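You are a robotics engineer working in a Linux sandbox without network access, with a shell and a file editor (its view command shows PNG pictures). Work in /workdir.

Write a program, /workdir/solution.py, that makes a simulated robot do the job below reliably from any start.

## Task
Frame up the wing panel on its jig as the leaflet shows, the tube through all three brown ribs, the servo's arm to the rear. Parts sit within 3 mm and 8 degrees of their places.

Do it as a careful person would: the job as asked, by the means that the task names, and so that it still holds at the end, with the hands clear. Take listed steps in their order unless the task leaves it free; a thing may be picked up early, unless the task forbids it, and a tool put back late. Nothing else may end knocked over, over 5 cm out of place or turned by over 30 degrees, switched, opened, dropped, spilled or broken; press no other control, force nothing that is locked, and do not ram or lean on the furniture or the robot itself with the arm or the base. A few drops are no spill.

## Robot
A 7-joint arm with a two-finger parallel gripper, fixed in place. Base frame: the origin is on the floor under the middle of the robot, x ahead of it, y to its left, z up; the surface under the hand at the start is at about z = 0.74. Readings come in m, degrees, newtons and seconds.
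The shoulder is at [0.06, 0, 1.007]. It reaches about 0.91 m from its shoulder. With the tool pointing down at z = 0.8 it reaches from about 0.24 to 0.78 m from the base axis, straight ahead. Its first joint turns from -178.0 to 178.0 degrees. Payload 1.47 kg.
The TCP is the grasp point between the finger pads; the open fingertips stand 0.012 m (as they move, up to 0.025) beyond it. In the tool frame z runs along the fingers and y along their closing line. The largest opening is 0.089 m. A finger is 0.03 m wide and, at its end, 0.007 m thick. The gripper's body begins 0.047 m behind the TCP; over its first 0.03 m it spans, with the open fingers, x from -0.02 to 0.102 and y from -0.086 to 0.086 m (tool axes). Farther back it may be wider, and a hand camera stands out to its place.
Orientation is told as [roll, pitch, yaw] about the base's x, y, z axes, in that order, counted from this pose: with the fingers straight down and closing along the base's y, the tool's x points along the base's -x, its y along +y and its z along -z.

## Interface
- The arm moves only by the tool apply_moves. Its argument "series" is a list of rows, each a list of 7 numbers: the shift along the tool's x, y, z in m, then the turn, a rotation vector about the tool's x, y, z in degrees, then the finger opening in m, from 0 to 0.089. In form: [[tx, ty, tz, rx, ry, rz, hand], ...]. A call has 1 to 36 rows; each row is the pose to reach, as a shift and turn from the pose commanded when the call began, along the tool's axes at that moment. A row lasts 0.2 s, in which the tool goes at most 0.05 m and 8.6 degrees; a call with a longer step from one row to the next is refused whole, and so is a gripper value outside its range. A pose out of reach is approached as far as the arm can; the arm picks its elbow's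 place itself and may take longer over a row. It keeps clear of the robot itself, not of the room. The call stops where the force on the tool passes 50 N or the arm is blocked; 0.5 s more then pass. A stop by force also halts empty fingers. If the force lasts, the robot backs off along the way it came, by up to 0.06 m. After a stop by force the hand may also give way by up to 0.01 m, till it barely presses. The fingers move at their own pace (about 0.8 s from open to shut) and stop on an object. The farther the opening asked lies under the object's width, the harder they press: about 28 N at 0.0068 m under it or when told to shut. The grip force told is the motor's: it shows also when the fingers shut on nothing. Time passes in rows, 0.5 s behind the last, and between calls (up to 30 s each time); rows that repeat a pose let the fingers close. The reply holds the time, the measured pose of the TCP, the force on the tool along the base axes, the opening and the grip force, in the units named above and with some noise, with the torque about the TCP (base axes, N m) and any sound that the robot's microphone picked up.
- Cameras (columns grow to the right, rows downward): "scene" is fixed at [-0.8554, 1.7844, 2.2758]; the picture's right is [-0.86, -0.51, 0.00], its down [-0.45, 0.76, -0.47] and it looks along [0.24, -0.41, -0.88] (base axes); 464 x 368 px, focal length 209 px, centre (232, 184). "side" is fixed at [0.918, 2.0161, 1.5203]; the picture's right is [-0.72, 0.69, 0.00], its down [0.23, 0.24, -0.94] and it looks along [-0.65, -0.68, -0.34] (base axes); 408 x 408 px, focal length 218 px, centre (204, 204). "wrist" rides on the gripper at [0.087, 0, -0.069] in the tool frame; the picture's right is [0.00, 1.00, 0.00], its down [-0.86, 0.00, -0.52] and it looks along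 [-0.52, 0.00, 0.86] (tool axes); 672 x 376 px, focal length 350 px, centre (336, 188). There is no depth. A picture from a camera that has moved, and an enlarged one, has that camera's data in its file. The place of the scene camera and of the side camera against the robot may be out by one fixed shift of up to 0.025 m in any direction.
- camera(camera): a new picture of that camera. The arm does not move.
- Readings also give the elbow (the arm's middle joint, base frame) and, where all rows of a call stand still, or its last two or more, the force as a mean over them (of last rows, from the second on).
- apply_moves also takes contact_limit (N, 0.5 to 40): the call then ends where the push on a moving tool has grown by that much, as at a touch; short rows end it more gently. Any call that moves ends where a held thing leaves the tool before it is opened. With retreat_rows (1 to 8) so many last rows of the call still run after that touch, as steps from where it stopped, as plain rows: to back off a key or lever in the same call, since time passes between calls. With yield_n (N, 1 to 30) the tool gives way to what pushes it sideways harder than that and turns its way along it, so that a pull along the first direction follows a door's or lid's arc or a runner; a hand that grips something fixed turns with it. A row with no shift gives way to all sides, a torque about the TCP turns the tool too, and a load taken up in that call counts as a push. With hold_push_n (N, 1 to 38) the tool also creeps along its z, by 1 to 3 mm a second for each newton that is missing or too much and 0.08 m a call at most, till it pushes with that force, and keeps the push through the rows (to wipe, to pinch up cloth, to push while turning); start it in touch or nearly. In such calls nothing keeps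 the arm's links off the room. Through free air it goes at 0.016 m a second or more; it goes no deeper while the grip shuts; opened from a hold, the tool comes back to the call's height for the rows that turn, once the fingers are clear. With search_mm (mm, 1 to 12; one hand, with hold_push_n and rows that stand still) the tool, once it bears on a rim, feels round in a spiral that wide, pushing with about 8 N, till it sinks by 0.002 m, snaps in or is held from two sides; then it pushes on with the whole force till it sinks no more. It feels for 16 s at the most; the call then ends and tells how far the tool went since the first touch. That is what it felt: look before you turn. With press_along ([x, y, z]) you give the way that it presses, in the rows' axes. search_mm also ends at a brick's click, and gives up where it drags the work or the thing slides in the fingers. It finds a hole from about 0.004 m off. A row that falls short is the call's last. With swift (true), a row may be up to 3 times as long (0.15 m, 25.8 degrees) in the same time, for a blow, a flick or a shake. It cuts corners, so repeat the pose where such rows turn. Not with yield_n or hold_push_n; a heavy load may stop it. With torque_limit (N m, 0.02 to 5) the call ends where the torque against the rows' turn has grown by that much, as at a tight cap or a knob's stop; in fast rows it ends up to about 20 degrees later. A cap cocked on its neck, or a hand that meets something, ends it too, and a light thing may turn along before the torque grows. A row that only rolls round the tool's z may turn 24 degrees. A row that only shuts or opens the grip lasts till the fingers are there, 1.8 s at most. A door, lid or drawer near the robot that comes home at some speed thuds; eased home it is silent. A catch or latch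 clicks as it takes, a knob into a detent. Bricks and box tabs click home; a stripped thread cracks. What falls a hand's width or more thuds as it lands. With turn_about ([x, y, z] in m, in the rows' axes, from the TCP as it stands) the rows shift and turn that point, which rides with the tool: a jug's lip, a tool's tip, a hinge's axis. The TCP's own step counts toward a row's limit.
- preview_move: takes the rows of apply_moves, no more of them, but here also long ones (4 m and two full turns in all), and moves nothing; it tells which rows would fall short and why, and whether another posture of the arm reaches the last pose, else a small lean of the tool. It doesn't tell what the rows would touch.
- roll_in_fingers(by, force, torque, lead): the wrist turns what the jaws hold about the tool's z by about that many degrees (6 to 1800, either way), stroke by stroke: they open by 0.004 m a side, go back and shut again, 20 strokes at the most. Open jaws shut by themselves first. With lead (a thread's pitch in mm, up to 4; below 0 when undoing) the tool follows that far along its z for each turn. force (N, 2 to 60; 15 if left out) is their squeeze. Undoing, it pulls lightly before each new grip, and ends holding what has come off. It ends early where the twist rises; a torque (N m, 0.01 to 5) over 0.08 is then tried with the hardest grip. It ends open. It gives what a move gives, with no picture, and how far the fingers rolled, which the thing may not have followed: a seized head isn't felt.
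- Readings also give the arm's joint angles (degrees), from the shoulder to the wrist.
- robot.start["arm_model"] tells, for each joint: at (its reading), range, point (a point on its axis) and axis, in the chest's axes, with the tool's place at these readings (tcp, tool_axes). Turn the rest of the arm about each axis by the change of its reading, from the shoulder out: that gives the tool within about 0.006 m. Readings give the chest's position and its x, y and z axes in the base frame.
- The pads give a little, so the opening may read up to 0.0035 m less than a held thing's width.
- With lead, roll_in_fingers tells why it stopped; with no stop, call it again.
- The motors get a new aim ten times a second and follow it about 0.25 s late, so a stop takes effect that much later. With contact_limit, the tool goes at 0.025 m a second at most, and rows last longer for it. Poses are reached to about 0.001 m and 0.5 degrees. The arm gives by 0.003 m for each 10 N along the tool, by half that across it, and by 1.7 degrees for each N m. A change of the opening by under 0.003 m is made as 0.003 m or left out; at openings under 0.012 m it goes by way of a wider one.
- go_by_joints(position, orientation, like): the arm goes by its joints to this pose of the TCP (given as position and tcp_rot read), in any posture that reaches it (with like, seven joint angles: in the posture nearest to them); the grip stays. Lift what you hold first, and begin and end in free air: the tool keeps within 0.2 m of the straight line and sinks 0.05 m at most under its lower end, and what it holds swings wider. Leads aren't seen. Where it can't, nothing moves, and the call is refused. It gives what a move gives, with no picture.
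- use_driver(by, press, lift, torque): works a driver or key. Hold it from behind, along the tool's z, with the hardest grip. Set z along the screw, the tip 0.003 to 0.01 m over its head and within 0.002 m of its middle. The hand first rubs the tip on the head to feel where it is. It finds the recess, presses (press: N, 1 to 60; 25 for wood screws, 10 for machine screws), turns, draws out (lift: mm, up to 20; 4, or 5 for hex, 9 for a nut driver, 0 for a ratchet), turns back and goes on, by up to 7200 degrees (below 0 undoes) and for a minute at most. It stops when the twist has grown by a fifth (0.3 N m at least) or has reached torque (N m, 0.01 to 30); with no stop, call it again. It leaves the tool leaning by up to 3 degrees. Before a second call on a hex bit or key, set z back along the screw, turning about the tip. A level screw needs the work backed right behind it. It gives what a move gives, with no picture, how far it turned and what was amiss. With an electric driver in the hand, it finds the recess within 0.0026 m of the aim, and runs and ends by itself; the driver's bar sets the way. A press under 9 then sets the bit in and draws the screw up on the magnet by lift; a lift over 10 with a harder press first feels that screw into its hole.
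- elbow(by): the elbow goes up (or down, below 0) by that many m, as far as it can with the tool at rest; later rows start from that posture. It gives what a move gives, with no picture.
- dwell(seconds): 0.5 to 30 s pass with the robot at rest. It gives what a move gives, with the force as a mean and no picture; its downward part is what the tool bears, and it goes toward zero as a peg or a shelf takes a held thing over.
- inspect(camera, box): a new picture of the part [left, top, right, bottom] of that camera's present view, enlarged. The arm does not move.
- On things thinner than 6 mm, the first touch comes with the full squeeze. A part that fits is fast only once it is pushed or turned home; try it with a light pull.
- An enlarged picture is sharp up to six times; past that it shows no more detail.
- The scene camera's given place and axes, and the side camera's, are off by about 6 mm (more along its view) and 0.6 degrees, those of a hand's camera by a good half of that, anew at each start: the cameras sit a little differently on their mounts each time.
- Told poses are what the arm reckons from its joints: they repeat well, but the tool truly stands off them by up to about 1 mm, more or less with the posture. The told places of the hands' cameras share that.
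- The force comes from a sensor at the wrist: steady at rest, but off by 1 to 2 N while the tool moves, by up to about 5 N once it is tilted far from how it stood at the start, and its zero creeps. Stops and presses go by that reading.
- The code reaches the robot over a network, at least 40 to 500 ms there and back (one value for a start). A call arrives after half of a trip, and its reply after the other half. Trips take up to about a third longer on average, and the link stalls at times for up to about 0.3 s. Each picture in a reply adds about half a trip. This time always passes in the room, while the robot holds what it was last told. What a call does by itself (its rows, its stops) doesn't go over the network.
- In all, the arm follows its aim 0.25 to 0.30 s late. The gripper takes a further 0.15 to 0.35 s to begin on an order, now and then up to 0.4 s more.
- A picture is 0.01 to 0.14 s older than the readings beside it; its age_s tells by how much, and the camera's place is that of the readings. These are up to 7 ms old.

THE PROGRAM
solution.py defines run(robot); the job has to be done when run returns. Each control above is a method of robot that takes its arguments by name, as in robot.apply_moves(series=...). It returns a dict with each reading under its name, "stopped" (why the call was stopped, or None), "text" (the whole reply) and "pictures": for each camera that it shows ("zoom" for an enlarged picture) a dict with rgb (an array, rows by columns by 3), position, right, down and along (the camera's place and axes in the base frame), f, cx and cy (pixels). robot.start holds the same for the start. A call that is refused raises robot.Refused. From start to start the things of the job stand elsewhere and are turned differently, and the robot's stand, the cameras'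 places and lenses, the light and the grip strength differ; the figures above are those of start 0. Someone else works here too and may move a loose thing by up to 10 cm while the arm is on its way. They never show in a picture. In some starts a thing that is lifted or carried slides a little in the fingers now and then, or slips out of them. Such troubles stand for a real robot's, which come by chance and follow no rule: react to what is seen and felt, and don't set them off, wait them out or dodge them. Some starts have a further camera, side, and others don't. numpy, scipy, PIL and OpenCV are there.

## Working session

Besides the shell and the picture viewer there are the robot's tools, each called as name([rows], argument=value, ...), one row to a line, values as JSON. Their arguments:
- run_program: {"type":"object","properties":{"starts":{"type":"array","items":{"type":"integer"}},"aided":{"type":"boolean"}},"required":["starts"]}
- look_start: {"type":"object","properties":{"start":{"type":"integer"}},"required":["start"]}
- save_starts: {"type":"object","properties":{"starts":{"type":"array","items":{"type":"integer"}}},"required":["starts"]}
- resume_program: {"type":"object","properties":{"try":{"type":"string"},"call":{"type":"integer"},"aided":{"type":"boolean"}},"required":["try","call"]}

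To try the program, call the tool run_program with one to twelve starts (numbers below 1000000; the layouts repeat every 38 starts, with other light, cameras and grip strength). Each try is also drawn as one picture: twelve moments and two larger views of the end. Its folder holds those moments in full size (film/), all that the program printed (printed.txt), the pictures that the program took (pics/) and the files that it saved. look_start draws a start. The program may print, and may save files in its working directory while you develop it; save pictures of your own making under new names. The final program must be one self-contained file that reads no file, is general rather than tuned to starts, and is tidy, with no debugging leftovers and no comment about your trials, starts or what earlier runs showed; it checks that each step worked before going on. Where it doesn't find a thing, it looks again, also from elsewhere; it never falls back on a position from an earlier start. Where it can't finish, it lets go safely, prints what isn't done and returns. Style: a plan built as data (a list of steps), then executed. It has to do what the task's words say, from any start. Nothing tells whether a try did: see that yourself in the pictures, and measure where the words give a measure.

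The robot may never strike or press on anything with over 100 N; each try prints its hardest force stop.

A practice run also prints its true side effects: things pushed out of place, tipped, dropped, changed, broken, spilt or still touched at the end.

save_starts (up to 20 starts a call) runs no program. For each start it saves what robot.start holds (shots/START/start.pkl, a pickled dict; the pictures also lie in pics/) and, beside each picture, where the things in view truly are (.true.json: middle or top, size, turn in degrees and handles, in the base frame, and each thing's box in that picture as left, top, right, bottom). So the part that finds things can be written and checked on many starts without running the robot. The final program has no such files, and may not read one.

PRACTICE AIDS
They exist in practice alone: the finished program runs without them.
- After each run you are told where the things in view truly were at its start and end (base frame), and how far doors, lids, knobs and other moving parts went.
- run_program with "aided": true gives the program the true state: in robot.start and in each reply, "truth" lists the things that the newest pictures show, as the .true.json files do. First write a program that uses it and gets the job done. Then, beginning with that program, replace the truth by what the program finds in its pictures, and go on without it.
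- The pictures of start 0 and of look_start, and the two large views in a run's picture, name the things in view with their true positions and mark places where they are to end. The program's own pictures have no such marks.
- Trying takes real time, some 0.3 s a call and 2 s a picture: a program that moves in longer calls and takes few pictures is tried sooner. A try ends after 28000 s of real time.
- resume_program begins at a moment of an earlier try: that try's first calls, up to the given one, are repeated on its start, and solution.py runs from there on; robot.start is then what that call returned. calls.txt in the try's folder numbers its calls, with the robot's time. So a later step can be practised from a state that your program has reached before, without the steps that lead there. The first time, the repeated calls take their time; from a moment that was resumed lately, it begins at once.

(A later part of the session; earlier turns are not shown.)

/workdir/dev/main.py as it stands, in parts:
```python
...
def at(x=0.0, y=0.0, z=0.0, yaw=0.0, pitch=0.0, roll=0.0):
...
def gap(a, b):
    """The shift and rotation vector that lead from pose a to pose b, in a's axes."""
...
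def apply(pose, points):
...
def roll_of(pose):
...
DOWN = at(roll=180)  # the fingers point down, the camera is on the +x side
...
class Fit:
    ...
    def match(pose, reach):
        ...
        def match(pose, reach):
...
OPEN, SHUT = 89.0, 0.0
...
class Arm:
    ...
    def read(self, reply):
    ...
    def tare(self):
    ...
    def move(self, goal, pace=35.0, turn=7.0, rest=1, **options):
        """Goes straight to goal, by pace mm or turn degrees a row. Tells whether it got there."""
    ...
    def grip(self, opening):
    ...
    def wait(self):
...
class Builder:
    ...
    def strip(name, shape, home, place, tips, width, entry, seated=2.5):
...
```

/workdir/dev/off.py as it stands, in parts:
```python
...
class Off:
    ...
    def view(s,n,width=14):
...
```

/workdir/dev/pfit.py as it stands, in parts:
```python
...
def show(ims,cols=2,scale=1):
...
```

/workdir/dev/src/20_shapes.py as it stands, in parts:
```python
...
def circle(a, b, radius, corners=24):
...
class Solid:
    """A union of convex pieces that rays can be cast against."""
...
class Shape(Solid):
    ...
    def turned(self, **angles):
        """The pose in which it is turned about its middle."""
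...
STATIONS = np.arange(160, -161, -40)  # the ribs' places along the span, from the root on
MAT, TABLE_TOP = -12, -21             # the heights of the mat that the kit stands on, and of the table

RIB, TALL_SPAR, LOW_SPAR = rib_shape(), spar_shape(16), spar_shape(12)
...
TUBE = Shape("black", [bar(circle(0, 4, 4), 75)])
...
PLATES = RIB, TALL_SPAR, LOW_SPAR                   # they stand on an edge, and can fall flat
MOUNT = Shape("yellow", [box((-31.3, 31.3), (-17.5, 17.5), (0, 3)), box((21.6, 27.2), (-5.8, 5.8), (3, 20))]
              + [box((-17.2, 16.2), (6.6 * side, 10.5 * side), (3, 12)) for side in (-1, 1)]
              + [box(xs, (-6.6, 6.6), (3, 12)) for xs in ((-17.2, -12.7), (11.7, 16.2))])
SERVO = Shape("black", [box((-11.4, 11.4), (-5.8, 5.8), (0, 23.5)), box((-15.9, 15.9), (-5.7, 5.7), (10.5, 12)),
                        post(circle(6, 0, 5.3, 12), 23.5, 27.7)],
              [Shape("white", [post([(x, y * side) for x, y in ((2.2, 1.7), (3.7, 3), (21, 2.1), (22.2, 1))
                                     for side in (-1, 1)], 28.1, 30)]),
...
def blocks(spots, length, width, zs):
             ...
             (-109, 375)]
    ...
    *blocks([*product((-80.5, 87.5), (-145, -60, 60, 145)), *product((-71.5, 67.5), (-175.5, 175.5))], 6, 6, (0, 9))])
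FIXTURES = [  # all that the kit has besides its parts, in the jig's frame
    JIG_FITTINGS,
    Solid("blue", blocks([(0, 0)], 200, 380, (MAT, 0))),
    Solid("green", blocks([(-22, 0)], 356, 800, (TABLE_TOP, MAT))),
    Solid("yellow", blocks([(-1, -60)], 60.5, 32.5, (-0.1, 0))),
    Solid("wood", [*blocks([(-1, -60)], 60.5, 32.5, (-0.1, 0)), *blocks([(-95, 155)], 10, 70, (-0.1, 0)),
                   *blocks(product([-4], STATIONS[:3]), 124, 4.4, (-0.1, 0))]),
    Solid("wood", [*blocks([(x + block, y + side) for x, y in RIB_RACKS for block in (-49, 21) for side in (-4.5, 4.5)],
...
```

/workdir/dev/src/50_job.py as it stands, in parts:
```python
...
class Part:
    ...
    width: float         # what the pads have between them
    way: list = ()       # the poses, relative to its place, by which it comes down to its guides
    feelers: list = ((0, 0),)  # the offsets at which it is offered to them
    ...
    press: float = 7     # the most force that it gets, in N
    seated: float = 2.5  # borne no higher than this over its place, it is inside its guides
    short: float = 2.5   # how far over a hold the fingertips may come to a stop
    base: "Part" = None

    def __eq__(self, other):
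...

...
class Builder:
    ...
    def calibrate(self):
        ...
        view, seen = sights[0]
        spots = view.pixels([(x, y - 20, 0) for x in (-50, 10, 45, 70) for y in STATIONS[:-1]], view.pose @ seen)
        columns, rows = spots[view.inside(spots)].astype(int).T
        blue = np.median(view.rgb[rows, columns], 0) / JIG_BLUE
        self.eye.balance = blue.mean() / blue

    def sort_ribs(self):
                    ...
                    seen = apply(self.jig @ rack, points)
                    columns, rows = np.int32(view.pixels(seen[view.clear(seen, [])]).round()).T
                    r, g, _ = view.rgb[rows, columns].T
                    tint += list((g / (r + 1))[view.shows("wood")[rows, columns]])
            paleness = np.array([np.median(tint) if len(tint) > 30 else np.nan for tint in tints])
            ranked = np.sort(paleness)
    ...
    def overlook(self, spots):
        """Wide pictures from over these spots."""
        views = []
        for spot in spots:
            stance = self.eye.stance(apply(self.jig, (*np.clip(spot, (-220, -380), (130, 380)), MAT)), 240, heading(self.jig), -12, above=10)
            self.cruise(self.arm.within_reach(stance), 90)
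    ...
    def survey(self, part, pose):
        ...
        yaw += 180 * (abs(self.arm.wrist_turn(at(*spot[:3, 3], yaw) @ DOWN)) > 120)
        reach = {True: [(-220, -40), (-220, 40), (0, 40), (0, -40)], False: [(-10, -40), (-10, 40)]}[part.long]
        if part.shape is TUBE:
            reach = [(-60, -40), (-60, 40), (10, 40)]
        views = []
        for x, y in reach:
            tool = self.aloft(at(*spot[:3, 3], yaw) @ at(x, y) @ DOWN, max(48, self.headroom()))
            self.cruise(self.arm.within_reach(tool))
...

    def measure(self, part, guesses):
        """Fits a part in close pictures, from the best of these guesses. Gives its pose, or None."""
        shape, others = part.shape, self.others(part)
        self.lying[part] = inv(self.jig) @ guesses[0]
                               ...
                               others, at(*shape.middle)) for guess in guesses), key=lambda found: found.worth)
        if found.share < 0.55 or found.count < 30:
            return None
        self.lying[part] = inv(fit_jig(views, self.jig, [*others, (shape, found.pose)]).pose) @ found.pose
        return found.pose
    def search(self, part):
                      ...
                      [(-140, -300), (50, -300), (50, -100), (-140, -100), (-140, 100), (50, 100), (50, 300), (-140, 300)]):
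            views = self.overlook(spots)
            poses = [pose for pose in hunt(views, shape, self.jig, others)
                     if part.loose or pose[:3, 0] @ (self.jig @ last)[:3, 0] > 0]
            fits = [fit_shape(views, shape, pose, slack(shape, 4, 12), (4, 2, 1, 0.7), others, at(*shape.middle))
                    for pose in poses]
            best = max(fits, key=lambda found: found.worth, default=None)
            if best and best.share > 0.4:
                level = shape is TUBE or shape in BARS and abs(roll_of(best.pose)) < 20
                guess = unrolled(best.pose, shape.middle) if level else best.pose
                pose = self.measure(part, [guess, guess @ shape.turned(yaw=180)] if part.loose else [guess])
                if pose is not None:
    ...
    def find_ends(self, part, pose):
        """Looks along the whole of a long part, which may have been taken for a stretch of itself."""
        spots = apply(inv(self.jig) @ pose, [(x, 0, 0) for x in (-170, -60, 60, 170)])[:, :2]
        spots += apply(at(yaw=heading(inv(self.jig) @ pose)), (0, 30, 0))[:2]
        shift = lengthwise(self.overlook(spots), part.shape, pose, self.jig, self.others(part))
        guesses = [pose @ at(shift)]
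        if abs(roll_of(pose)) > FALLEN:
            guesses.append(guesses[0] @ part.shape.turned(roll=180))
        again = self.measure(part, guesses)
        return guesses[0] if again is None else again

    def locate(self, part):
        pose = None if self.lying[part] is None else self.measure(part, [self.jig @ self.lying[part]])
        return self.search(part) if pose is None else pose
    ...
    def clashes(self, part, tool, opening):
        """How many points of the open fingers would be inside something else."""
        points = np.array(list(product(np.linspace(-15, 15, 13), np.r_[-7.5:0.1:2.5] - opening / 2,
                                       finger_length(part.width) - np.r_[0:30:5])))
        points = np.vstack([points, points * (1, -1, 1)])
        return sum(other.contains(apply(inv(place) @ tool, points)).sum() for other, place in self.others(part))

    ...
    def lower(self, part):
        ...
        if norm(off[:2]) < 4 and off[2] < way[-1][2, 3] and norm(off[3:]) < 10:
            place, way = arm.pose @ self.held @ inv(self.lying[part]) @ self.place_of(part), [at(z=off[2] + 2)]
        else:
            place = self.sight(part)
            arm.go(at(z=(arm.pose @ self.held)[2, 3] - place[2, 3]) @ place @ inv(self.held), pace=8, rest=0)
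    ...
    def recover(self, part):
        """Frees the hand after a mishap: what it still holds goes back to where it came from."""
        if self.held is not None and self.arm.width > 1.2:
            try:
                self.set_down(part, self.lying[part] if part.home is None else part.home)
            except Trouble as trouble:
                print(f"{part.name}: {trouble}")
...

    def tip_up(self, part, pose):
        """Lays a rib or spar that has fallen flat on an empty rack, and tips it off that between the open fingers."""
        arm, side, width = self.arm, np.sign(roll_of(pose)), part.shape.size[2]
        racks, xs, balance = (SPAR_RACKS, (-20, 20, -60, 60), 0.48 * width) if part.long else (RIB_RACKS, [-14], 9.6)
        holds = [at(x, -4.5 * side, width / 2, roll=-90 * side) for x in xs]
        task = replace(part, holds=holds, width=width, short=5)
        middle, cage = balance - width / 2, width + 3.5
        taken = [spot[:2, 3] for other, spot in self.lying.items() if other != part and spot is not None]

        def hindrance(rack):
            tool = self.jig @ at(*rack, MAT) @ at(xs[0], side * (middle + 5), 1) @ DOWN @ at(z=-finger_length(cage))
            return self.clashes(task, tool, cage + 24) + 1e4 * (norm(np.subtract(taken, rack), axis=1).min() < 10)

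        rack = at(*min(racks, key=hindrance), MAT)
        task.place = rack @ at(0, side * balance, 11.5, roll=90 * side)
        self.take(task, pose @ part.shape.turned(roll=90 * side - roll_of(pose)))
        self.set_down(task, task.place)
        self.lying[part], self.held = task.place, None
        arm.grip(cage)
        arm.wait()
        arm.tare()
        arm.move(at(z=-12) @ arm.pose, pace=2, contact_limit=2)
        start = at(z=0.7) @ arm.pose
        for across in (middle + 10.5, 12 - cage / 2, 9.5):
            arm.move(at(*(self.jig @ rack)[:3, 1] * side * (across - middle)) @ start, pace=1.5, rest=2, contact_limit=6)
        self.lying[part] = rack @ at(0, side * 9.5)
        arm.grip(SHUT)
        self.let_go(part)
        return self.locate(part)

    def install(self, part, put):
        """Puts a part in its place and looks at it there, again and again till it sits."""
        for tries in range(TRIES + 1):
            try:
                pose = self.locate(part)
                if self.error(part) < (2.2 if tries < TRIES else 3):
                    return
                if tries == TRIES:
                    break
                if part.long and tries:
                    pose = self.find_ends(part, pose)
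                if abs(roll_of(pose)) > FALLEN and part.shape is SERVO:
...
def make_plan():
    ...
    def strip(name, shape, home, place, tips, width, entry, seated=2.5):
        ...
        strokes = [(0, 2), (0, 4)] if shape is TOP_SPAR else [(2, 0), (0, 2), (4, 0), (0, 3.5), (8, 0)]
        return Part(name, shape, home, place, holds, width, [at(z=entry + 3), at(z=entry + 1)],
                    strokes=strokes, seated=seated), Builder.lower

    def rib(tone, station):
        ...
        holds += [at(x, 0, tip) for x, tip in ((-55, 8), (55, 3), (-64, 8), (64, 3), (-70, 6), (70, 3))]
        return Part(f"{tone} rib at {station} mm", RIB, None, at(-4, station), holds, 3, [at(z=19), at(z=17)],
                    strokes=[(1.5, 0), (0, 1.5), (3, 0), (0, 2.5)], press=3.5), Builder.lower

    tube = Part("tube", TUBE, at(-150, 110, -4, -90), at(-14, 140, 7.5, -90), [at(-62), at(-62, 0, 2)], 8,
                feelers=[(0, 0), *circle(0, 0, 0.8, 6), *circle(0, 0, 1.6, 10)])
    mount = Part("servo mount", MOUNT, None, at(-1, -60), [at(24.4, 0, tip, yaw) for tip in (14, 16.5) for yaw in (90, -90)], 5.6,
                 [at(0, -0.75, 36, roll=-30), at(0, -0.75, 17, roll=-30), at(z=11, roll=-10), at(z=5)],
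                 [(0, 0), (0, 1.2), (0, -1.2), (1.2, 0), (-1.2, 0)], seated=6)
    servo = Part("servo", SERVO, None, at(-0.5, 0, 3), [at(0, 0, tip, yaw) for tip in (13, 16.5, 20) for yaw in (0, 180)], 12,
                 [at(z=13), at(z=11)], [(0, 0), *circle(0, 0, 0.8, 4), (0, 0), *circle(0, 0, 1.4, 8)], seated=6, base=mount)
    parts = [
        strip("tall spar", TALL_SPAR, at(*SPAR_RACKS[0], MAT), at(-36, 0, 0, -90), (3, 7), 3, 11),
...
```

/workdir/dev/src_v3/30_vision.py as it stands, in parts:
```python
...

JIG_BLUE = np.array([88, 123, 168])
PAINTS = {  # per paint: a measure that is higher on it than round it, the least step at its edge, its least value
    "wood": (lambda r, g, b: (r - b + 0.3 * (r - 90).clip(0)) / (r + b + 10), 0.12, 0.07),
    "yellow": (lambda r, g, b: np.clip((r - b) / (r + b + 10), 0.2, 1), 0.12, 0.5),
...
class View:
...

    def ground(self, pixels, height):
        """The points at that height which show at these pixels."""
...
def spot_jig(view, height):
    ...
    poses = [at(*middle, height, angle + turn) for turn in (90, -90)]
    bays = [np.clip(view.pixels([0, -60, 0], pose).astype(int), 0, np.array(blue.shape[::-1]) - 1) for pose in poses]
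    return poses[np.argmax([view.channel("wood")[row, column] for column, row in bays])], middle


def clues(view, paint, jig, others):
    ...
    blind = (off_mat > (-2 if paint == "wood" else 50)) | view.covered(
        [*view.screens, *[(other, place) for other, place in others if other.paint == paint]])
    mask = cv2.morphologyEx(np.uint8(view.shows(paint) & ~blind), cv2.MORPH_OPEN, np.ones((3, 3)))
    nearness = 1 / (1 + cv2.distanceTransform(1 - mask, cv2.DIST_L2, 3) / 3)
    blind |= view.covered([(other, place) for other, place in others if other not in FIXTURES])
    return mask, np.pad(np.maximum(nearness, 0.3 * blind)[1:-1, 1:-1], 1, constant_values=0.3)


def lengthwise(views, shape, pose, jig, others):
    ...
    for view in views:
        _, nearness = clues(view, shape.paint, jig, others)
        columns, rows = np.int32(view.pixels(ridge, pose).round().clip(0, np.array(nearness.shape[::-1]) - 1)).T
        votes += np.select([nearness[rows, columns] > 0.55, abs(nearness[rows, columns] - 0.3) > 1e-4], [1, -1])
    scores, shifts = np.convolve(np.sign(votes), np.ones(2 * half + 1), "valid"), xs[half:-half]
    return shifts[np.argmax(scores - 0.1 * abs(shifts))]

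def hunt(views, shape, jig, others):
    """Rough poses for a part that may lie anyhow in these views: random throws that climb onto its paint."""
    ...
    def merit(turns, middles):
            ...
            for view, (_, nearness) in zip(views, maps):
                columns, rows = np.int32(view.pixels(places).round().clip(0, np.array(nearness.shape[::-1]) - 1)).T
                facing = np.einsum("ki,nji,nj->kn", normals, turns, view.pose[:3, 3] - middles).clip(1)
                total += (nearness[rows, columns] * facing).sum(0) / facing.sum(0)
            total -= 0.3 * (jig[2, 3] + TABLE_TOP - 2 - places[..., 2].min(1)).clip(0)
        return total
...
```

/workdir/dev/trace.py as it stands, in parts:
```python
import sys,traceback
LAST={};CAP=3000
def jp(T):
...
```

```bash
cd /workdir; cat dev/st.py dev/sp.py; python3 - <<'E'
import glob,re
for f in sorted(glob.glob('runs/02[3-8]*/log.txt')):
    cur=None;ev=[];out=[]
    for l in open(f):
        m=re.match(r'\s+AT (.*) t \d+ err (\S+)',l)
        if m:
            if ev and 'rib' in cur and (len(ev)>1 or float(ev[0].split()[1])>2.5): out.append(f'{cur}: {ev} -> err {m.group(2)}')
            cur=m.group(1);ev=[]
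        if l.startswith('   SINK') or l.startswith('   RUB'): ev.append(l.strip())
    if out: print(f); print('\n'.join('   '+o for o in out))
E
```

```text
import sys,re,glob
def nums(s): return [float(x) for x in re.findall(r'-?\d+\.?\d*',s)]
pat=sys.argv[2] if len(sys.argv)>2 else 'spar|edge'
for f in sorted(glob.glob(f'/workdir/runs/{sys.argv[1]}*/log.txt')):
    print('==',f.split('/')[-2]);cur=None;out='';last=None
    for l in open(f):
        m=re.match(r'   AT (.*) t (\d+) err (\S+) (.*)',l)
        if m:
            if cur!=m[1]:
                if out and re.search(pat,cur): print(' ',cur,out)
                cur=m[1];out=''
            else: out+=f' AT{m[3]}'
        elif 'fit[sight]' in l: n=nums(l.split(']',1)[1]);out+=f' | hand y{n[4]:+.1f} yaw{n[8]:+.2f}'
        elif 'jig[sight]' in l: n=nums(l);out+=f' jig({n[2]:+.1f},{n[3]:+.1f},{n[4]:+.1f}) n{n[1]:.0f}'
        elif l.startswith('    part'): prev,last=last,nums(l)
        elif 'SINK' in l: out+=f' S{nums(l)[0]:.1f}@({prev[0]:.1f},{prev[1]:.1f})'
        elif not l.startswith((' ','DONE','JIG','BROWN')): out+=' !'+l.strip()[-40:]
    if out and re.search(pat,cur): print(' ',cur,out)
import sys,re,glob
def nums(s): return [float(x) for x in re.findall(r'-?\d+\.?\d*',s)]
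for pre in sys.argv[2:]:
  for f in sorted(glob.glob(f'/workdir/runs/{pre}*/log.txt')):
    L=open(f).read().split('\n');cur=None
    for i,l in enumerate(L):
        m=re.match(r'   AT (.*) t (\d+) err (\S+) (.*)',l)
        if m: cur=m[1];rack=nums(m[4])
        if 'fit[sight]' in l and re.search(sys.argv[1],cur):
            hand=nums(l.split(']',1)[1]);jig=nums(L[i+1]);first=None;out=''
            tips=nums(L[i-1])
            for k in L[i+2:]:
                if k.startswith('    part'):
                    n=nums(k);last=n
                    if first is None and (abs(n[6])>.1 or n[5]>2): first=n
                elif 'SINK' in k: out+=f' S{nums(k)[0]:.1f}({last[0]:.1f},{last[1]:.1f})'
                elif 'RUB' in k: out+=' '+k.split()[1]
                elif k.startswith('   AT'): n=nums(k.split('err')[1]);out+=f' AT({n[1]:.1f},{n[2]:.1f},{n[3]:.1f})';break
            print(f.split('/')[-2][4:],cur[:4],f'rack x{rack[0]:.1f} tip{tips[0]-rack[0]:.1f} jig({jig[2]:+.1f},{jig[3]:+.1f})',first and f'first ({first[0]:.1f},{first[1]:.1f},{first[2]:.1f}) Mx{first[6]:+.2f}',out)
runs/026_start111/log.txt
   pale rib at -120 mm: ['SINK 3.4'] -> err 0.7
   pale rib at -40 mm: ['SINK 4.5'] -> err 1.2
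   brown rib at 80 mm: ['SINK 12.5', 'SINK 10.7'] -> err 181.1
runs/026_start55/log.txt
   pale rib at -80 mm: ['SINK 5.7'] -> err 1.1
runs/026_start8/log.txt
   pale rib at -160 mm: ['SINK 4.5', 'SINK 3.1'] -> err 1.2
   pale rib at -120 mm: ['SINK 5.6', 'SINK 3.7', 'SINK 2.4'] -> err 5.1
   pale rib at -120 mm: ['SINK 13.3', 'SINK 6.6', 'SINK 9.6'] -> err 5.4
   pale rib at -120 mm: ['SINK 12.4', 'SINK 8.5'] -> err 7.4
   pale rib at -80 mm: ['SINK 6.2', 'SINK -3.6'] -> err 397.3
   pale rib at -80 mm: ['SINK 11.2', 'SINK 10.4', 'SINK 5.3', 'SINK 4.1', 'SINK 2.8', 'SINK 1.6'] -> err 4.2
   pale rib at -80 mm: ['SINK 3.2'] -> err 3.3
   pale rib at -80 mm: ['SINK 13.6', 'SINK 8.1', 'SINK 2.2'] -> err 7.0
   pale rib at -80 mm: ['SINK 8.8', 'SINK 4.0'] -> err 8.4
runs/027_start0/log.txt
   pale rib at -120 mm: ['SINK 3.2', 'RUB caught'] -> err 3.0
   pale rib at -120 mm: ['SINK 3.2', 'RUB caught'] -> err 3.4
   pale rib at -120 mm: ['SINK 3.2', 'RUB caught'] -> err 3.6
   pale rib at -120 mm: ['SINK 3.4', 'RUB free', 'SINK 10.4'] -> err 9.2
   pale rib at -120 mm: ['SINK 12.3', 'RUB drops', 'SINK 5.7', 'RUB drops', 'SINK 4.3', 'RUB free', 'SINK -1.5'] -> err 4.3
   pale rib at -120 mm: ['SINK 5.8', 'RUB free', 'SINK 4.4'] -> err 8.2
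runs/028_start111/log.txt
   pale rib at -160 mm: ['SINK 6.8', 'RUB drops', 'SINK 0.7'] -> err 0.6
   pale rib at -80 mm: ['SINK 6.3', 'RUB drops', 'SINK 0.1'] -> err 0.5
   pale rib at 0 mm: ['SINK 4.0', 'RUB drops', 'SINK -0.6'] -> err 1.0
runs/028_start200/log.txt
   pale rib at 40 mm: ['SINK 4.3', 'RUB drops', 'SINK 0.3'] -> err 0.4
runs/028_start201/log.txt
   pale rib at -120 mm: ['SINK 3.0', 'RUB caught'] -> err 0.7
runs/028_start41/log.txt
   pale rib at -40 mm: ['SINK 5.1', 'RUB caught'] -> err 0.9
runs/028_start55/log.txt
   pale rib at 40 mm: ['SINK 7.4', 'RUB drops', 'SINK 4.6', 'RUB drops', 'SINK -0.2'] -> err 0.7
runs/028_start6/log.txt
   pale rib at -160 mm: ['SINK 8.3', 'RUB caught'] -> err 7.0
   pale rib at -160 mm: ['SINK 7.4', 'RUB caught'] -> err 5.5
   pale rib at -160 mm: ['SINK 7.2', 'RUB caught'] -> err 5.4
runs/028_start8/log.txt
   pale rib at -80 mm: ['SINK 13.1', 'RUB free', 'SINK 11.6'] -> err 395.8
   pale rib at -80 mm: ['SINK 9.1', 'RUB drops', 'SINK 5.7', 'RUB caught'] -> err 5.9
   pale rib at -80 mm: ['SINK 5.4', 'RUB caught'] -> err 5.9
   pale rib at -80 mm: ['SINK 5.4', 'RUB caught'] -> err 6.3
   pale rib at -80 mm: ['SINK 6.2', 'RUB caught'] -> err 4.6
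   pale rib at -80 mm: ['SINK 4.7', 'RUB caught'] -> err 6.1
runs/028_start99/log.txt
   pale rib at 40 mm: ['SINK 6.9', 'RUB drops', 'SINK 4.7', 'RUB drops', 'SINK 0.4'] -> err 0.5
```

```bash
cd /workdir; ls runs/028_start201 | head -30; cat runs/028_start201/printed.txt | tail -40; python3 dev/st.py 028 'mount|servo'; grep -h -E 'AT servo' runs/028*/log.txt | cut -c1-170
```

```text
calls.txt
film
film.png
log.txt
pics
printed.txt
solution.py
v040_take_0.jpg
v116_measure_0.jpg
v116_measure_1.jpg
v135_measure_0.jpg
v135_measure_1.jpg
low spar: it is not between the fingers
servo mount: it is not between the fingers
servo mount: the fingers met something on the way down
The wing panel is framed up.
== 028_start0
== 028_start10
== 028_start105
  servo mount  | hand y-0.3 yaw+0.14 jig(-0.2,+0.2,-0.2) n208 S-0.1@(-1.4,-59.3) AT0.4
  servo  | hand y+0.4 yaw+0.07 jig(-0.7,-0.1,-0.5) n145 S0.5@(-2.5,-59.8) AT1.3
== 028_start108
  servo mount  | hand y-1.0 yaw-0.12 jig(-0.4,-0.0,-0.4) n185 S0.2@(-0.7,-59.9) AT1.9
  servo  | hand y-0.6 yaw-0.07 jig(-0.4,+0.1,-0.5) n124 S0.4@(-2.2,-61.8) AT1.2
== 028_start111
  servo mount  | hand y+0.0 yaw-0.56 jig(+0.1,+0.0,-0.4) n167 S-0.3@(-0.7,-60.3) AT0.4
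  servo  | hand y+0.8 yaw+0.02 jig(+0.0,-0.0,-0.3) n118 S0.3@(-2.0,-60.5) AT0.8
== 028_start200
  servo mount  | hand y+0.6 yaw+0.21 jig(-0.0,+0.0,-0.4) n201 S-0.3@(-0.9,-59.9) AT1.6
  servo  | hand y-0.6 yaw-0.06 jig(+0.0,-0.3,-0.2) n95 S-0.1@(0.2,-61.3) AT0.9
== 028_start201
  servo mount  !rvo mount: it is not between the fingers AT202.4 | hand y-0.8 yaw+0.46 jig(+0.4,+0.0,+0.3) n170 S0.1@(-0.2,-60.2) AT2.5 !he fingers met something on the way down AT2.1
  servo  | hand y-0.7 yaw-0.05 jig(+0.0,-0.8,+0.1) n150 S0.6@(-0.3,-63.3) AT1.5
== 028_start41
  servo mount  | hand y-1.8 yaw+0.04 jig(-0.5,-0.9,-0.6) n162 S0.7@(-1.0,-60.7) AT1.2
  servo  | hand y+0.6 yaw+0.02 jig(-0.7,-0.4,+0.4) n116 S-0.0@(-1.1,-59.2) AT1.1
== 028_start55
  servo mount  | hand y+0.1 yaw-0.25 jig(-0.7,-1.3,-0.4) n173 S-0.1@(-1.4,-61.5) AT0.4
  servo  | hand y+0.6 yaw-0.02 jig(-0.7,+0.3,+0.1) n99 S-0.4@(-1.8,-61.2) AT0.9
== 028_start6
== 028_start8
== 028_start99
  servo mount  | hand y-0.6 yaw-0.16 jig(-0.8,-0.0,-0.4) n166 !rvo mount: it is not between the fingers !servo mount: it is not to be seen !servo mount: it is not to be seen !servo mount: it is not to be seen !servo mount: it is not to be seen !servo mount: it is not to be seen !Traceback (most recent call last): !SystemError: time cap !
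   AT servo mount t 690 err 155.8 [-155.05  -39.25  -12.54    0.64    0.12   90.12] 
   AT servo mount t 736 err 0.4 [ -1.06 -59.82   0.32  -0.44  -0.16  -0.3 ] [-0.06  0.18  0.32 -0.44 -0.16 -0.3 ]
   AT servo t 753 err 226.5 [-185.84 -190.51  -12.21   -0.32    0.3  -140.89] 
   AT servo t 803 err 1.3 [ -2.9  -59.57   3.12   0.02   0.1    0.13] [-1.35  0.24  0.12  0.02  0.1   0.44]
   AT servo mount t 804 err 165.9 [-156.25   -2.84  -11.7    -0.12    0.19 -179.26] 
   AT servo mount t 858 err 1.9 [ -1.69 -61.72   0.51  -0.53  -0.45  -0.18] [-0.69 -1.72  0.51 -0.54 -0.45 -0.18]
   AT servo t 893 err 225.0 [-187.6  -188.07  -12.07    0.31   -0.56  -56.33] 
   AT servo t 936 err 1.2 [ -2.78 -60.72   3.16  -0.1   -0.22  -0.37] [-0.6   1.    0.16 -0.1  -0.22 -0.19]
   AT servo mount t 779 err 217.9 [-206.49    3.13  -14.47   13.93   -5.06  -71.22] 
   AT servo mount t 826 err 0.4 [ -1.02 -60.27   0.4   -0.49  -0.45   0.47] [-0.02 -0.27  0.4  -0.48 -0.45  0.47]
   AT servo t 843 err 242.3 [-196.35   83.05  -12.28    0.18   -0.44   69.81] 
   AT servo t 887 err 0.8 [ -1.63 -59.8    3.49  -0.19  -1.01   0.48] [-0.11  0.47  0.49 -0.19 -1.01  0.01]
   AT servo mount t 727 err 156.1 [-155.53  -40.12  -12.42    0.78   -0.5    90.01] 
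   AT servo mount t 773 err 1.6 [  0.2  -61.03   0.22   0.09  -0.27   0.04] [ 1.2  -1.03  0.22  0.09 -0.27  0.04]
   AT servo t 791 err 170.1 [-154.56 -130.01  -11.62   -0.11   -2.05    0.02] 
   AT servo t 834 err 0.9 [ -0.3  -61.5    3.78  -0.26  -0.18  -0.25] [ 0.   -0.47  0.78 -0.26 -0.18 -0.29]
   AT servo mount t 824 err 200.3 [-180.45 -148.04  -12.37   -0.05    0.44 -144.2 ] 
   AT servo mount t 859 err 202.4 [-182.22 -149.19  -12.66   -0.16    0.27 -143.63] 
   AT servo mount t 912 err 2.5 [ -0.15 -62.32   0.97  -0.75  -0.38  -0.04] [ 0.85 -2.32  0.97 -0.75 -0.38 -0.04]
   AT servo mount t 928 err 2.1 [ -0.46 -62.12   0.54  -0.67  -0.05   0.07] [ 0.54 -2.12  0.54 -0.67 -0.05  0.07]
   AT servo t 946 err 218.5 [-190.46   45.74  -11.81   -0.25   -0.26 -157.48] 
   AT servo t 997 err 1.5 [ -1.56 -60.85   3.2   -0.22  -0.44  -0.28] [-0.6   1.28  0.2  -0.22 -0.44 -0.35]
   AT servo mount t 1237 err 196.5 [-196.63  -73.67  -12.22   -0.07   -0.02   -1.91] 
   AT servo mount t 1297 err 1.2 [ -0.3  -58.87   0.12   0.19  -1.18   0.13] [ 0.7   1.13  0.12  0.19 -1.18  0.13]
   AT servo t 1351 err 213.9 [-174.87 -181.92  -12.01   -0.31   -1.68  -12.91] 
   AT servo t 1402 err 1.1 [ -1.42 -58.65   3.43  -0.48  -1.3   -0.21] [-0.62  0.22  0.43 -0.49 -1.3  -0.34]
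   AT servo mount t 1131 err 161.9 [-158.52  -95.62  -12.91    0.59   -0.28  127.  ] 
   AT servo mount t 1196 err 0.4 [ -1.02 -60.36  -0.24  -0.21   0.16   0.5 ] [-0.02 -0.36 -0.24 -0.21  0.16  0.5 ]
   AT servo t 1215 err 167.6 [-129.98 -167.4   -10.5     0.13   -1.25  164.32] 
   AT servo t 1272 err 0.9 [ -2.19 -60.51   3.2   -0.52  -0.67   0.38] [-0.67 -0.14  0.2  -0.52 -0.67 -0.13]
   AT servo mount t 1344 err 192.3 [-191.48  -36.81  -12.26    0.38   -0.34   10.2 ] 
```

```bash
cd /workdir/dev; cp -r src src_v4; python3 - <<'E'
def sub(f,a,b,n=1):
    s=open(f).read();assert s.count(a)==n,(f,a,s.count(a));open(f,'w').write(s.replace(a,b))
V='src/30_vision.py';J='src/50_job.py';S='src/20_shapes.py'
# sampling helper
sub(V,'''    def ground(self, pixels, height):''','''    def sample(self, image, points, pose=np.eye(4)):
        """What an image of this view holds where these points show. Its rim stands for all that is beyond."""
        spots = np.int32(self.pixels(points, pose).round().clip(0, np.array(image.shape[1::-1]) - 1))
        return image[spots[..., 1], spots[..., 0]]

    def ground(self, pixels, height):''')
sub(V,'''    bays = [np.clip(view.pixels([0, -60, 0], pose).astype(int), 0, np.array(blue.shape[::-1]) - 1) for pose in poses]
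    return poses[np.argmax([view.channel("wood")[row, column] for column, row in bays])], middle
''','''    return max(poses, key=lambda pose: view.sample(view.channel("wood"), BAY, pose)), middle
''')
sub(V,'''        _, nearness = clues(view, shape.paint, jig, others)
        columns, rows = np.int32(view.pixels(ridge, pose).round().clip(0, np.array(nearness.shape[::-1]) - 1)).T
        votes += np.select([nearness[rows, columns] > 0.55, abs(nearness[rows, columns] - 0.3) > 1e-4], [1, -1])
''','''        nearness = view.sample(clues(view, shape.paint, jig, others)[1], ridge, pose)
        votes += np.select([nearness > 0.55, abs(nearness - UNSEEN) > 1e-4], [1, -1])
''')
sub(V,'''                columns, rows = np.int32(view.pixels(places).round().clip(0, np.array(nearness.shape[::-1]) - 1)).T
                facing = np.einsum("ki,nji,nj->kn", normals, turns, view.pose[:3, 3] - middles).clip(1)
                total += (nearness[rows, columns] * facing).sum(0) / facing.sum(0)
''','''                facing = np.einsum("ki,nji,nj->nk", normals, turns, view.pose[:3, 3] - middles).clip(1)
                total += np.average(view.sample(nearness, places), 1, facing)
''')
sub(V,'''    return mask, np.pad(np.maximum(nearness, 0.3 * blind)[1:-1, 1:-1], 1, constant_values=0.3)
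''','''    return mask, np.pad(np.maximum(nearness, UNSEEN * blind)[1:-1, 1:-1], 1, constant_values=UNSEEN)
''')
sub(V,'''JIG_BLUE = np.array([88, 123, 168])
''','''JIG_BLUE = np.array([88, 123, 168])
UNSEEN = 0.3  # how well a part fits where the picture cannot tell: 1 is on its paint, 0 far from it
''')
sub(V,'''        [*view.screens, *[(other, place) for other, place in others if other.paint == paint]])
''','''        [*view.screens, *[(other, place) for other, place in others if other.paint == paint and other is not PATCH]])
''')
sub(V,'''def hunt(views''','''def roughness(views, shape, pose):
    """How much the colour changes along the line on which a spar at this pose has its slots."""
    line = apply(pose, [(x, 0, 0.75 * shape.size[2]) for x in range(-170, 171)])
    profiles = [view.sample(view.rgb, line[view.clear(line, [])]) for view in views]
    return sum(norm(colours[4:] - colours[:-4], axis=1).sum() for colours in profiles)


def hunt(views''')
sub(S,'''FIXTURES = [  # all that the kit has besides its parts, in the jig's frame
    JIG_FITTINGS,
''','''PATCH = Solid("yellow", blocks([BAY[:2]], 60.5, 32.5, (-0.1, 0)))
FIXTURES = [  # all that the kit has besides its parts, in the jig's frame
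    JIG_FITTINGS,
    PATCH,
''')
sub(S,'''    Solid("yellow", blocks([(-1, -60)], 60.5, 32.5, (-0.1, 0))),
    Solid("wood", [*blocks([(-1, -60)], 60.5, 32.5, (-0.1, 0)), *blocks([(-95, 155)], 10, 70, (-0.1, 0)),
''','''    Solid("wood", [*PATCH.pieces, *blocks([(-95, 155)], 10, 70, (-0.1, 0)),
''')
sub(S,'''MAT, TABLE_TOP = -12, -21             # the heights of the mat that the kit stands on, and of the table
''','''BAY = (-1, -60, 0)                    # the middle of the yellow patch
MAT, TABLE_TOP = -12, -21             # the heights of the mat that the kit stands on, and of the table
''')
sub(J,'''        spots = view.pixels([(x, y - 20, 0) for x in (-50, 10, 45, 70) for y in STATIONS[:-1]], view.pose @ seen)
        columns, rows = spots[view.inside(spots)].astype(int).T
        blue = np.median(view.rgb[rows, columns], 0) / JIG_BLUE
''','''        bare = apply(view.pose @ seen, [(x, y - 20, 0) for x in (-50, 10, 45, 70) for y in STATIONS[:-1]])
        blue = np.median(view.sample(view.rgb, bare[view.clear(bare, [])]), 0) / JIG_BLUE
''')
sub(J,'''                    columns, rows = np.int32(view.pixels(seen[view.clear(seen, [])]).round()).T
                    r, g, _ = view.rgb[rows, columns].T
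                    tint += list((g / (r + 1))[view.shows("wood")[rows, columns]])
''','''                    seen = seen[view.clear(seen, []) & view.sample(view.shows("wood"), seen)]
                    tint += [g / (r + 1) for r, g, _ in view.sample(view.rgb, seen)]
''')
# survey tidy
sub(J,'''        reach = {True: [(-220, -40), (-220, 40), (0, 40), (0, -40)], False: [(-10, -40), (-10, 40)]}[part.long]
        if part.shape is TUBE:
            reach = [(-60, -40), (-60, 40), (10, 40)]
        views = []
        for x, y in reach:
''','''        views = []
        for x, y in part.lookouts:
''')
sub(J,'''    way: list = ()       # the poses''','''    lookouts: list = ((-10, -40), (-10, 40))  # from over where, relative to its middle, it is looked at
    way: list = ()       # the poses''')
sub(J,'''    base: "Part" = None
''','''    leeway: float = 2.2  # how far from its place it may be seen to sit
    base: "Part" = None
''')
sub(J,'''        if found.share < 0.55 or found.count < 30:
            return None
''','''        askew = shape in PLATES and 12 < abs(roll_of(found.pose)) < 50
        if found.share < (0.72 if askew else 0.55) or found.count < 30:
            return None
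''')
sub(J,'''        shift = lengthwise(self.overlook(spots), part.shape, pose, self.jig, self.others(part))
        guesses = [pose @ at(shift)]
        if abs(roll_of(pose)) > FALLEN:
            guesses.append(guesses[0] @ part.shape.turned(roll=180))
        again = self.measure(part, guesses)
        return guesses[0] if again is None else again
''','''        views = self.overlook(spots)
        pose = pose @ at(lengthwise(views, shape, pose, self.jig, self.others(part)))
        if shape in PLATES and abs(roll_of(pose)) > FALLEN:
            pose = max(pose, pose @ shape.turned(roll=180), key=lambda side: roughness(views, shape, side))
        again = self.measure(part, [pose])
        return pose if again is None else again
''')
sub(J,'''        spots = apply(inv(self.jig) @ pose, [(x, 0, 0) for x in (-170, -60, 60, 170)])[:, :2]
''','''        shape = part.shape
        spots = apply(inv(self.jig) @ pose, [(x, 0, 0) for x in (-170, -60, 60, 170)])[:, :2]
''')
sub(J,'''        points = np.array(list(product(np.linspace(-15, 15, 13), np.r_[-7.5:0.1:2.5] - opening / 2,
                                       finger_length(part.width) - np.r_[0:30:5])))
        points = np.vstack([points, points * (1, -1, 1)])
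''','''        points = [(x, side * (opening / 2 + out), finger_length(part.width) - up)
                  for x, side, up in product(np.linspace(-15, 15, 13), (-1, 1), range(0, 30, 5))
                  for out in np.arange(0, 8 if up < 9 else 15, 2.5)]
''')
sub(J,'''            place, way = arm.pose @ self.held @ inv(self.lying[part]) @ self.place_of(part), [at(z=off[2] + 2)]
''','''            place, way = arm.pose @ self.held @ inv(self.lying[part]) @ self.place_of(part), [at(z=off[2] + 2)]
            part = replace(part, seated=min(part.seated, 6))
''')
a=open(J).read();i=a.index('    def tip_up');j=a.index('    def install')
a=a[:i]+'''    def tip_up(self, part, pose):
        """Lays a rib or spar that has fallen flat on an empty rack, and tips it off that between the open fingers."""
        arm, width = self.arm, part.shape.size[2]
        if part.long and roll_of(pose) < 0:
            pose = pose @ part.shape.turned(yaw=180)
        side = np.sign(roll_of(pose))
        racks, xs, balance = (SPAR_RACKS, (-26, -60, 40), 0.48 * width) if part.long else (RIB_RACKS, [-14], 9.6)
        holds = [at(x, -4.5 * side, width / 2, roll=-90 * side) @ at(yaw=yaw) for yaw in (0, 180) for x in xs]
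        task = replace(part, holds=holds, width=width, short=5)
        middle, cage = balance - width / 2, width + 3
        taken = [spot[:2, 3] for other, spot in self.lying.items() if other != part and spot is not None]

        def hindrance(rack):
            tool = self.jig @ at(*rack, MAT) @ at(xs[0], side * (middle + 5), 1) @ DOWN @ at(z=-finger_length(cage))
            return self.clashes(task, tool, cage + 12) + 1e4 * (norm(np.subtract(taken, rack), axis=1).min() < 10)

        rack = at(*min(racks, key=hindrance), MAT)
        task.place = rack @ at(0, side * balance, 11.5, roll=90 * side)
        self.take(task, pose @ part.shape.turned(roll=90 * side - roll_of(pose)))
        self.set_down(task, task.place)
        self.lying[part], self.held = task.place, None
        arm.grip(cage)
        arm.wait()
        arm.tare()
        arm.move(at(z=-12) @ arm.pose, pace=2, contact_limit=2)
        start, across = at(z=0.7) @ arm.pose, (self.jig @ rack)[:3, 1] * side
        self.lying[part] = rack @ at(0, side * 9.5)
        for brink in (middle + 11, 9.5, 9.5):
            arm.grip(cage)
            for centre in (brink, 12 - cage / 2, 9.5):
                arm.move(at(*across * (centre - middle)) @ start, pace=1.5, rest=3, contact_limit=6)
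            arm.grip(SHUT)
            if arm.width < 5:
                break
        self.let_go(part)
        return self.locate(part)

'''+a[j:]
open(J,'w').write(a)
sub(J,'''                if self.error(part) < (2.2 if tries < TRIES else 3):''','''                if self.error(part) < (part.leeway if tries < TRIES else 3):''')
sub(J,'''                if part.long and tries:
''','''                if part.long and norm(gap(part.home, self.lying[part])) > 3:
''')
sub(J,'''        return Part(name, shape, home, place, holds, width, [at(z=entry + 3), at(z=entry + 1)],
                    strokes=strokes, seated=seated), Builder.lower
''','''        return Part(name, shape, home, place, holds, width, lookouts=[(-220, -40), (-220, 40), (0, 40), (0, -40)],
                    way=[at(z=entry + 3), at(z=entry + 1)], strokes=strokes, seated=seated), Builder.lower
''')
sub(J,'''RIB, None, at(-4, station), holds, 3, [at(z=19), at(z=17)],
                    strokes=[(1.5, 0), (0, 1.5), (3, 0), (0, 2.5)], press=3.5), Builder.lower
''','''RIB, None, at(-4, station), holds, 3, way=[at(z=19), at(z=17)],
                    strokes=[(1.5, 0), (0, 1.5), (3, 0), (0, 2.5)], press=3.5, seated=20), Builder.lower
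''')
sub(J,'''[at(-62), at(-62, 0, 2)], 8,
                feelers=''','''[at(-62), at(-62, 0, 2)], 8,
                lookouts=[(-60, -40), (-60, 40), (10, 40)], feelers=''')
sub(J,'''    mount = Part("servo mount", MOUNT, None, at(-1, -60), [at(24.4, 0, tip, yaw) for tip in (14, 16.5) for yaw in (90, -90)], 5.6,
                 [at(0, -0.75, 36, roll=-30), at(0, -0.75, 17, roll=-30), at(z=11, roll=-10), at(z=5)],
                 [(0, 0), (0, 1.2), (0, -1.2), (1.2, 0), (-1.2, 0)], seated=6)
    servo = Part("servo", SERVO, None, at(-0.5, 0, 3), [at(0, 0, tip, yaw) for tip in (13, 16.5, 20) for yaw in (0, 180)], 12,
                 [at(z=13), at(z=11)], [(0, 0), *circle(0, 0, 0.8, 4), (0, 0), *circle(0, 0, 1.4, 8)], seated=6, base=mount)
''','''    mount = Part("servo mount", MOUNT, None, at(*BAY),
                 [at(24.4, 0, tip, yaw) for tip in (14, 16.5) for yaw in (90, -90)], 5.6,
                 way=[at(0, -0.75, 36, roll=-30), at(0, -0.75, 17, roll=-30), at(z=11, roll=-10), at(z=5)],
                 feelers=[(0, 0), (0, 1.2), (0, -1.2), (1.2, 0), (-1.2, 0)], seated=6, leeway=2.7)
    servo = Part("servo", SERVO, None, at(-0.5, 0, 3),
                 [at(0, 0, tip, yaw) for tip in (13, 16.5, 20) for yaw in (0, 180)], 12, way=[at(z=13), at(z=11)],
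                 feelers=[(0, 0), *circle(0, 0, 0.8, 4), (0, 0), *circle(0, 0, 1.4, 8)], seated=6, leeway=2.5, base=mount)
''')
E
./build.sh; cat > h1.py <<'E'
exec(open('/workdir/dev/off.py').read())
def T(v): return at(v[0],v[1],v[2],v[5],v[4],v[3])
for run,ns,p in (('028_start6',range(22,26),[-39.2,16.31,0.37,-77.51,0.1,-50.39]),('028_start6',range(47,51),[-67.82,-248.34,-8.88,-78.91,-1.54,2.38]),
   ('028_start0',range(22,26),[9.36,14.69,1.26,80.08,0.25,-108.29]),('028_start10',range(48,52),[6.54,22.49,8.64,101.62,-1.48,-80.78]),('028_start10',range(61,65),[-25.42,-246.1,-10.31,-63.15,0.04,-0.06])):
    o=Off(run);vs=[o.view(n,14) for n in ns];P=o.jig@T(p)
    oth=[(f,o.jig) for f in FIXTURES]+[(LOW_SPAR,o.jig@at(-20,-260,MAT))]
    s=lengthwise(vs,TALL_SPAR,P,o.jig,oth);P=P@at(s)
    print(run,ns,s,roughness(vs,TALL_SPAR,P),roughness(vs,TALL_SPAR,P@TALL_SPAR.turned(roll=180)))
E
python3 h1.py
```

```text
built
028_start6 range(22, 26) 45 3442.686 27280.258
028_start6 range(47, 51) 93 1125.6052 8504.951
028_start0 range(22, 26) 0 6068.6143 28611.861
028_start10 range(48, 52) 21 28419.117 5389.641
028_start10 range(61, 65) -73 2486.0164 15185.196
```

```bash
cd /workdir/dev; python3 - <<'E'
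def sub(f,a,b,n=1):
    s=open(f).read();assert s.count(a)==n,(f,a,s.count(a));open(f,'w').write(s.replace(a,b))
J='src/50_job.py'
sub(J,"part = replace(part, seated=min(part.seated, 6))","part = replace(part, seated=2.5)")
sub(J,'''    seated: float = 2.5  # borne no higher than this over its place, it is inside its guides
''','''    seated: float = 2.5  # if it seems to be borne no higher than this over its place, it is let go and looked at
''')
sub(J,'''        if self.held is not None and self.arm.width > 1.2:
            try:
                self.set_down(part, self.lying[part] if part.home is None else part.home)
''','''        arm, origin = self.arm, self.lying[part] if part.home is None else part.home
        if self.held is not None and arm.width > 1.2 and norm(gap(self.jig @ origin, arm.pose @ self.held)[:3]) > 12:
            try:
                self.set_down(part, origin)
''')
sub(J,'''    def measure(self, part, guesses):
        """Fits a part in close pictures, from the best of these guesses. Gives its pose, or None."""
''','''    def measure(self, part, *guesses):
        """Fits a part in close pictures, from the best of these guesses. Gives its pose, or None."""
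''')
sub(J,"self.measure(part, [guess, guess @ shape.turned(yaw=180)] if part.loose else [guess])","self.measure(part, guess, *[guess @ shape.turned(yaw=180)] * part.loose)")
sub(J,"self.measure(part, [pose])","self.measure(part, pose)")
sub(J,"self.measure(part, [self.jig @ self.lying[part]])","self.measure(part, self.jig @ self.lying[part])")
E
sed -i 's/TRIES=3/TRIES=4/' t8.py; sed -i 's/CAP=3000/CAP=3600/' trace.py; ./build.sh dbg.py t8.py trace.py
```

```text
built
```

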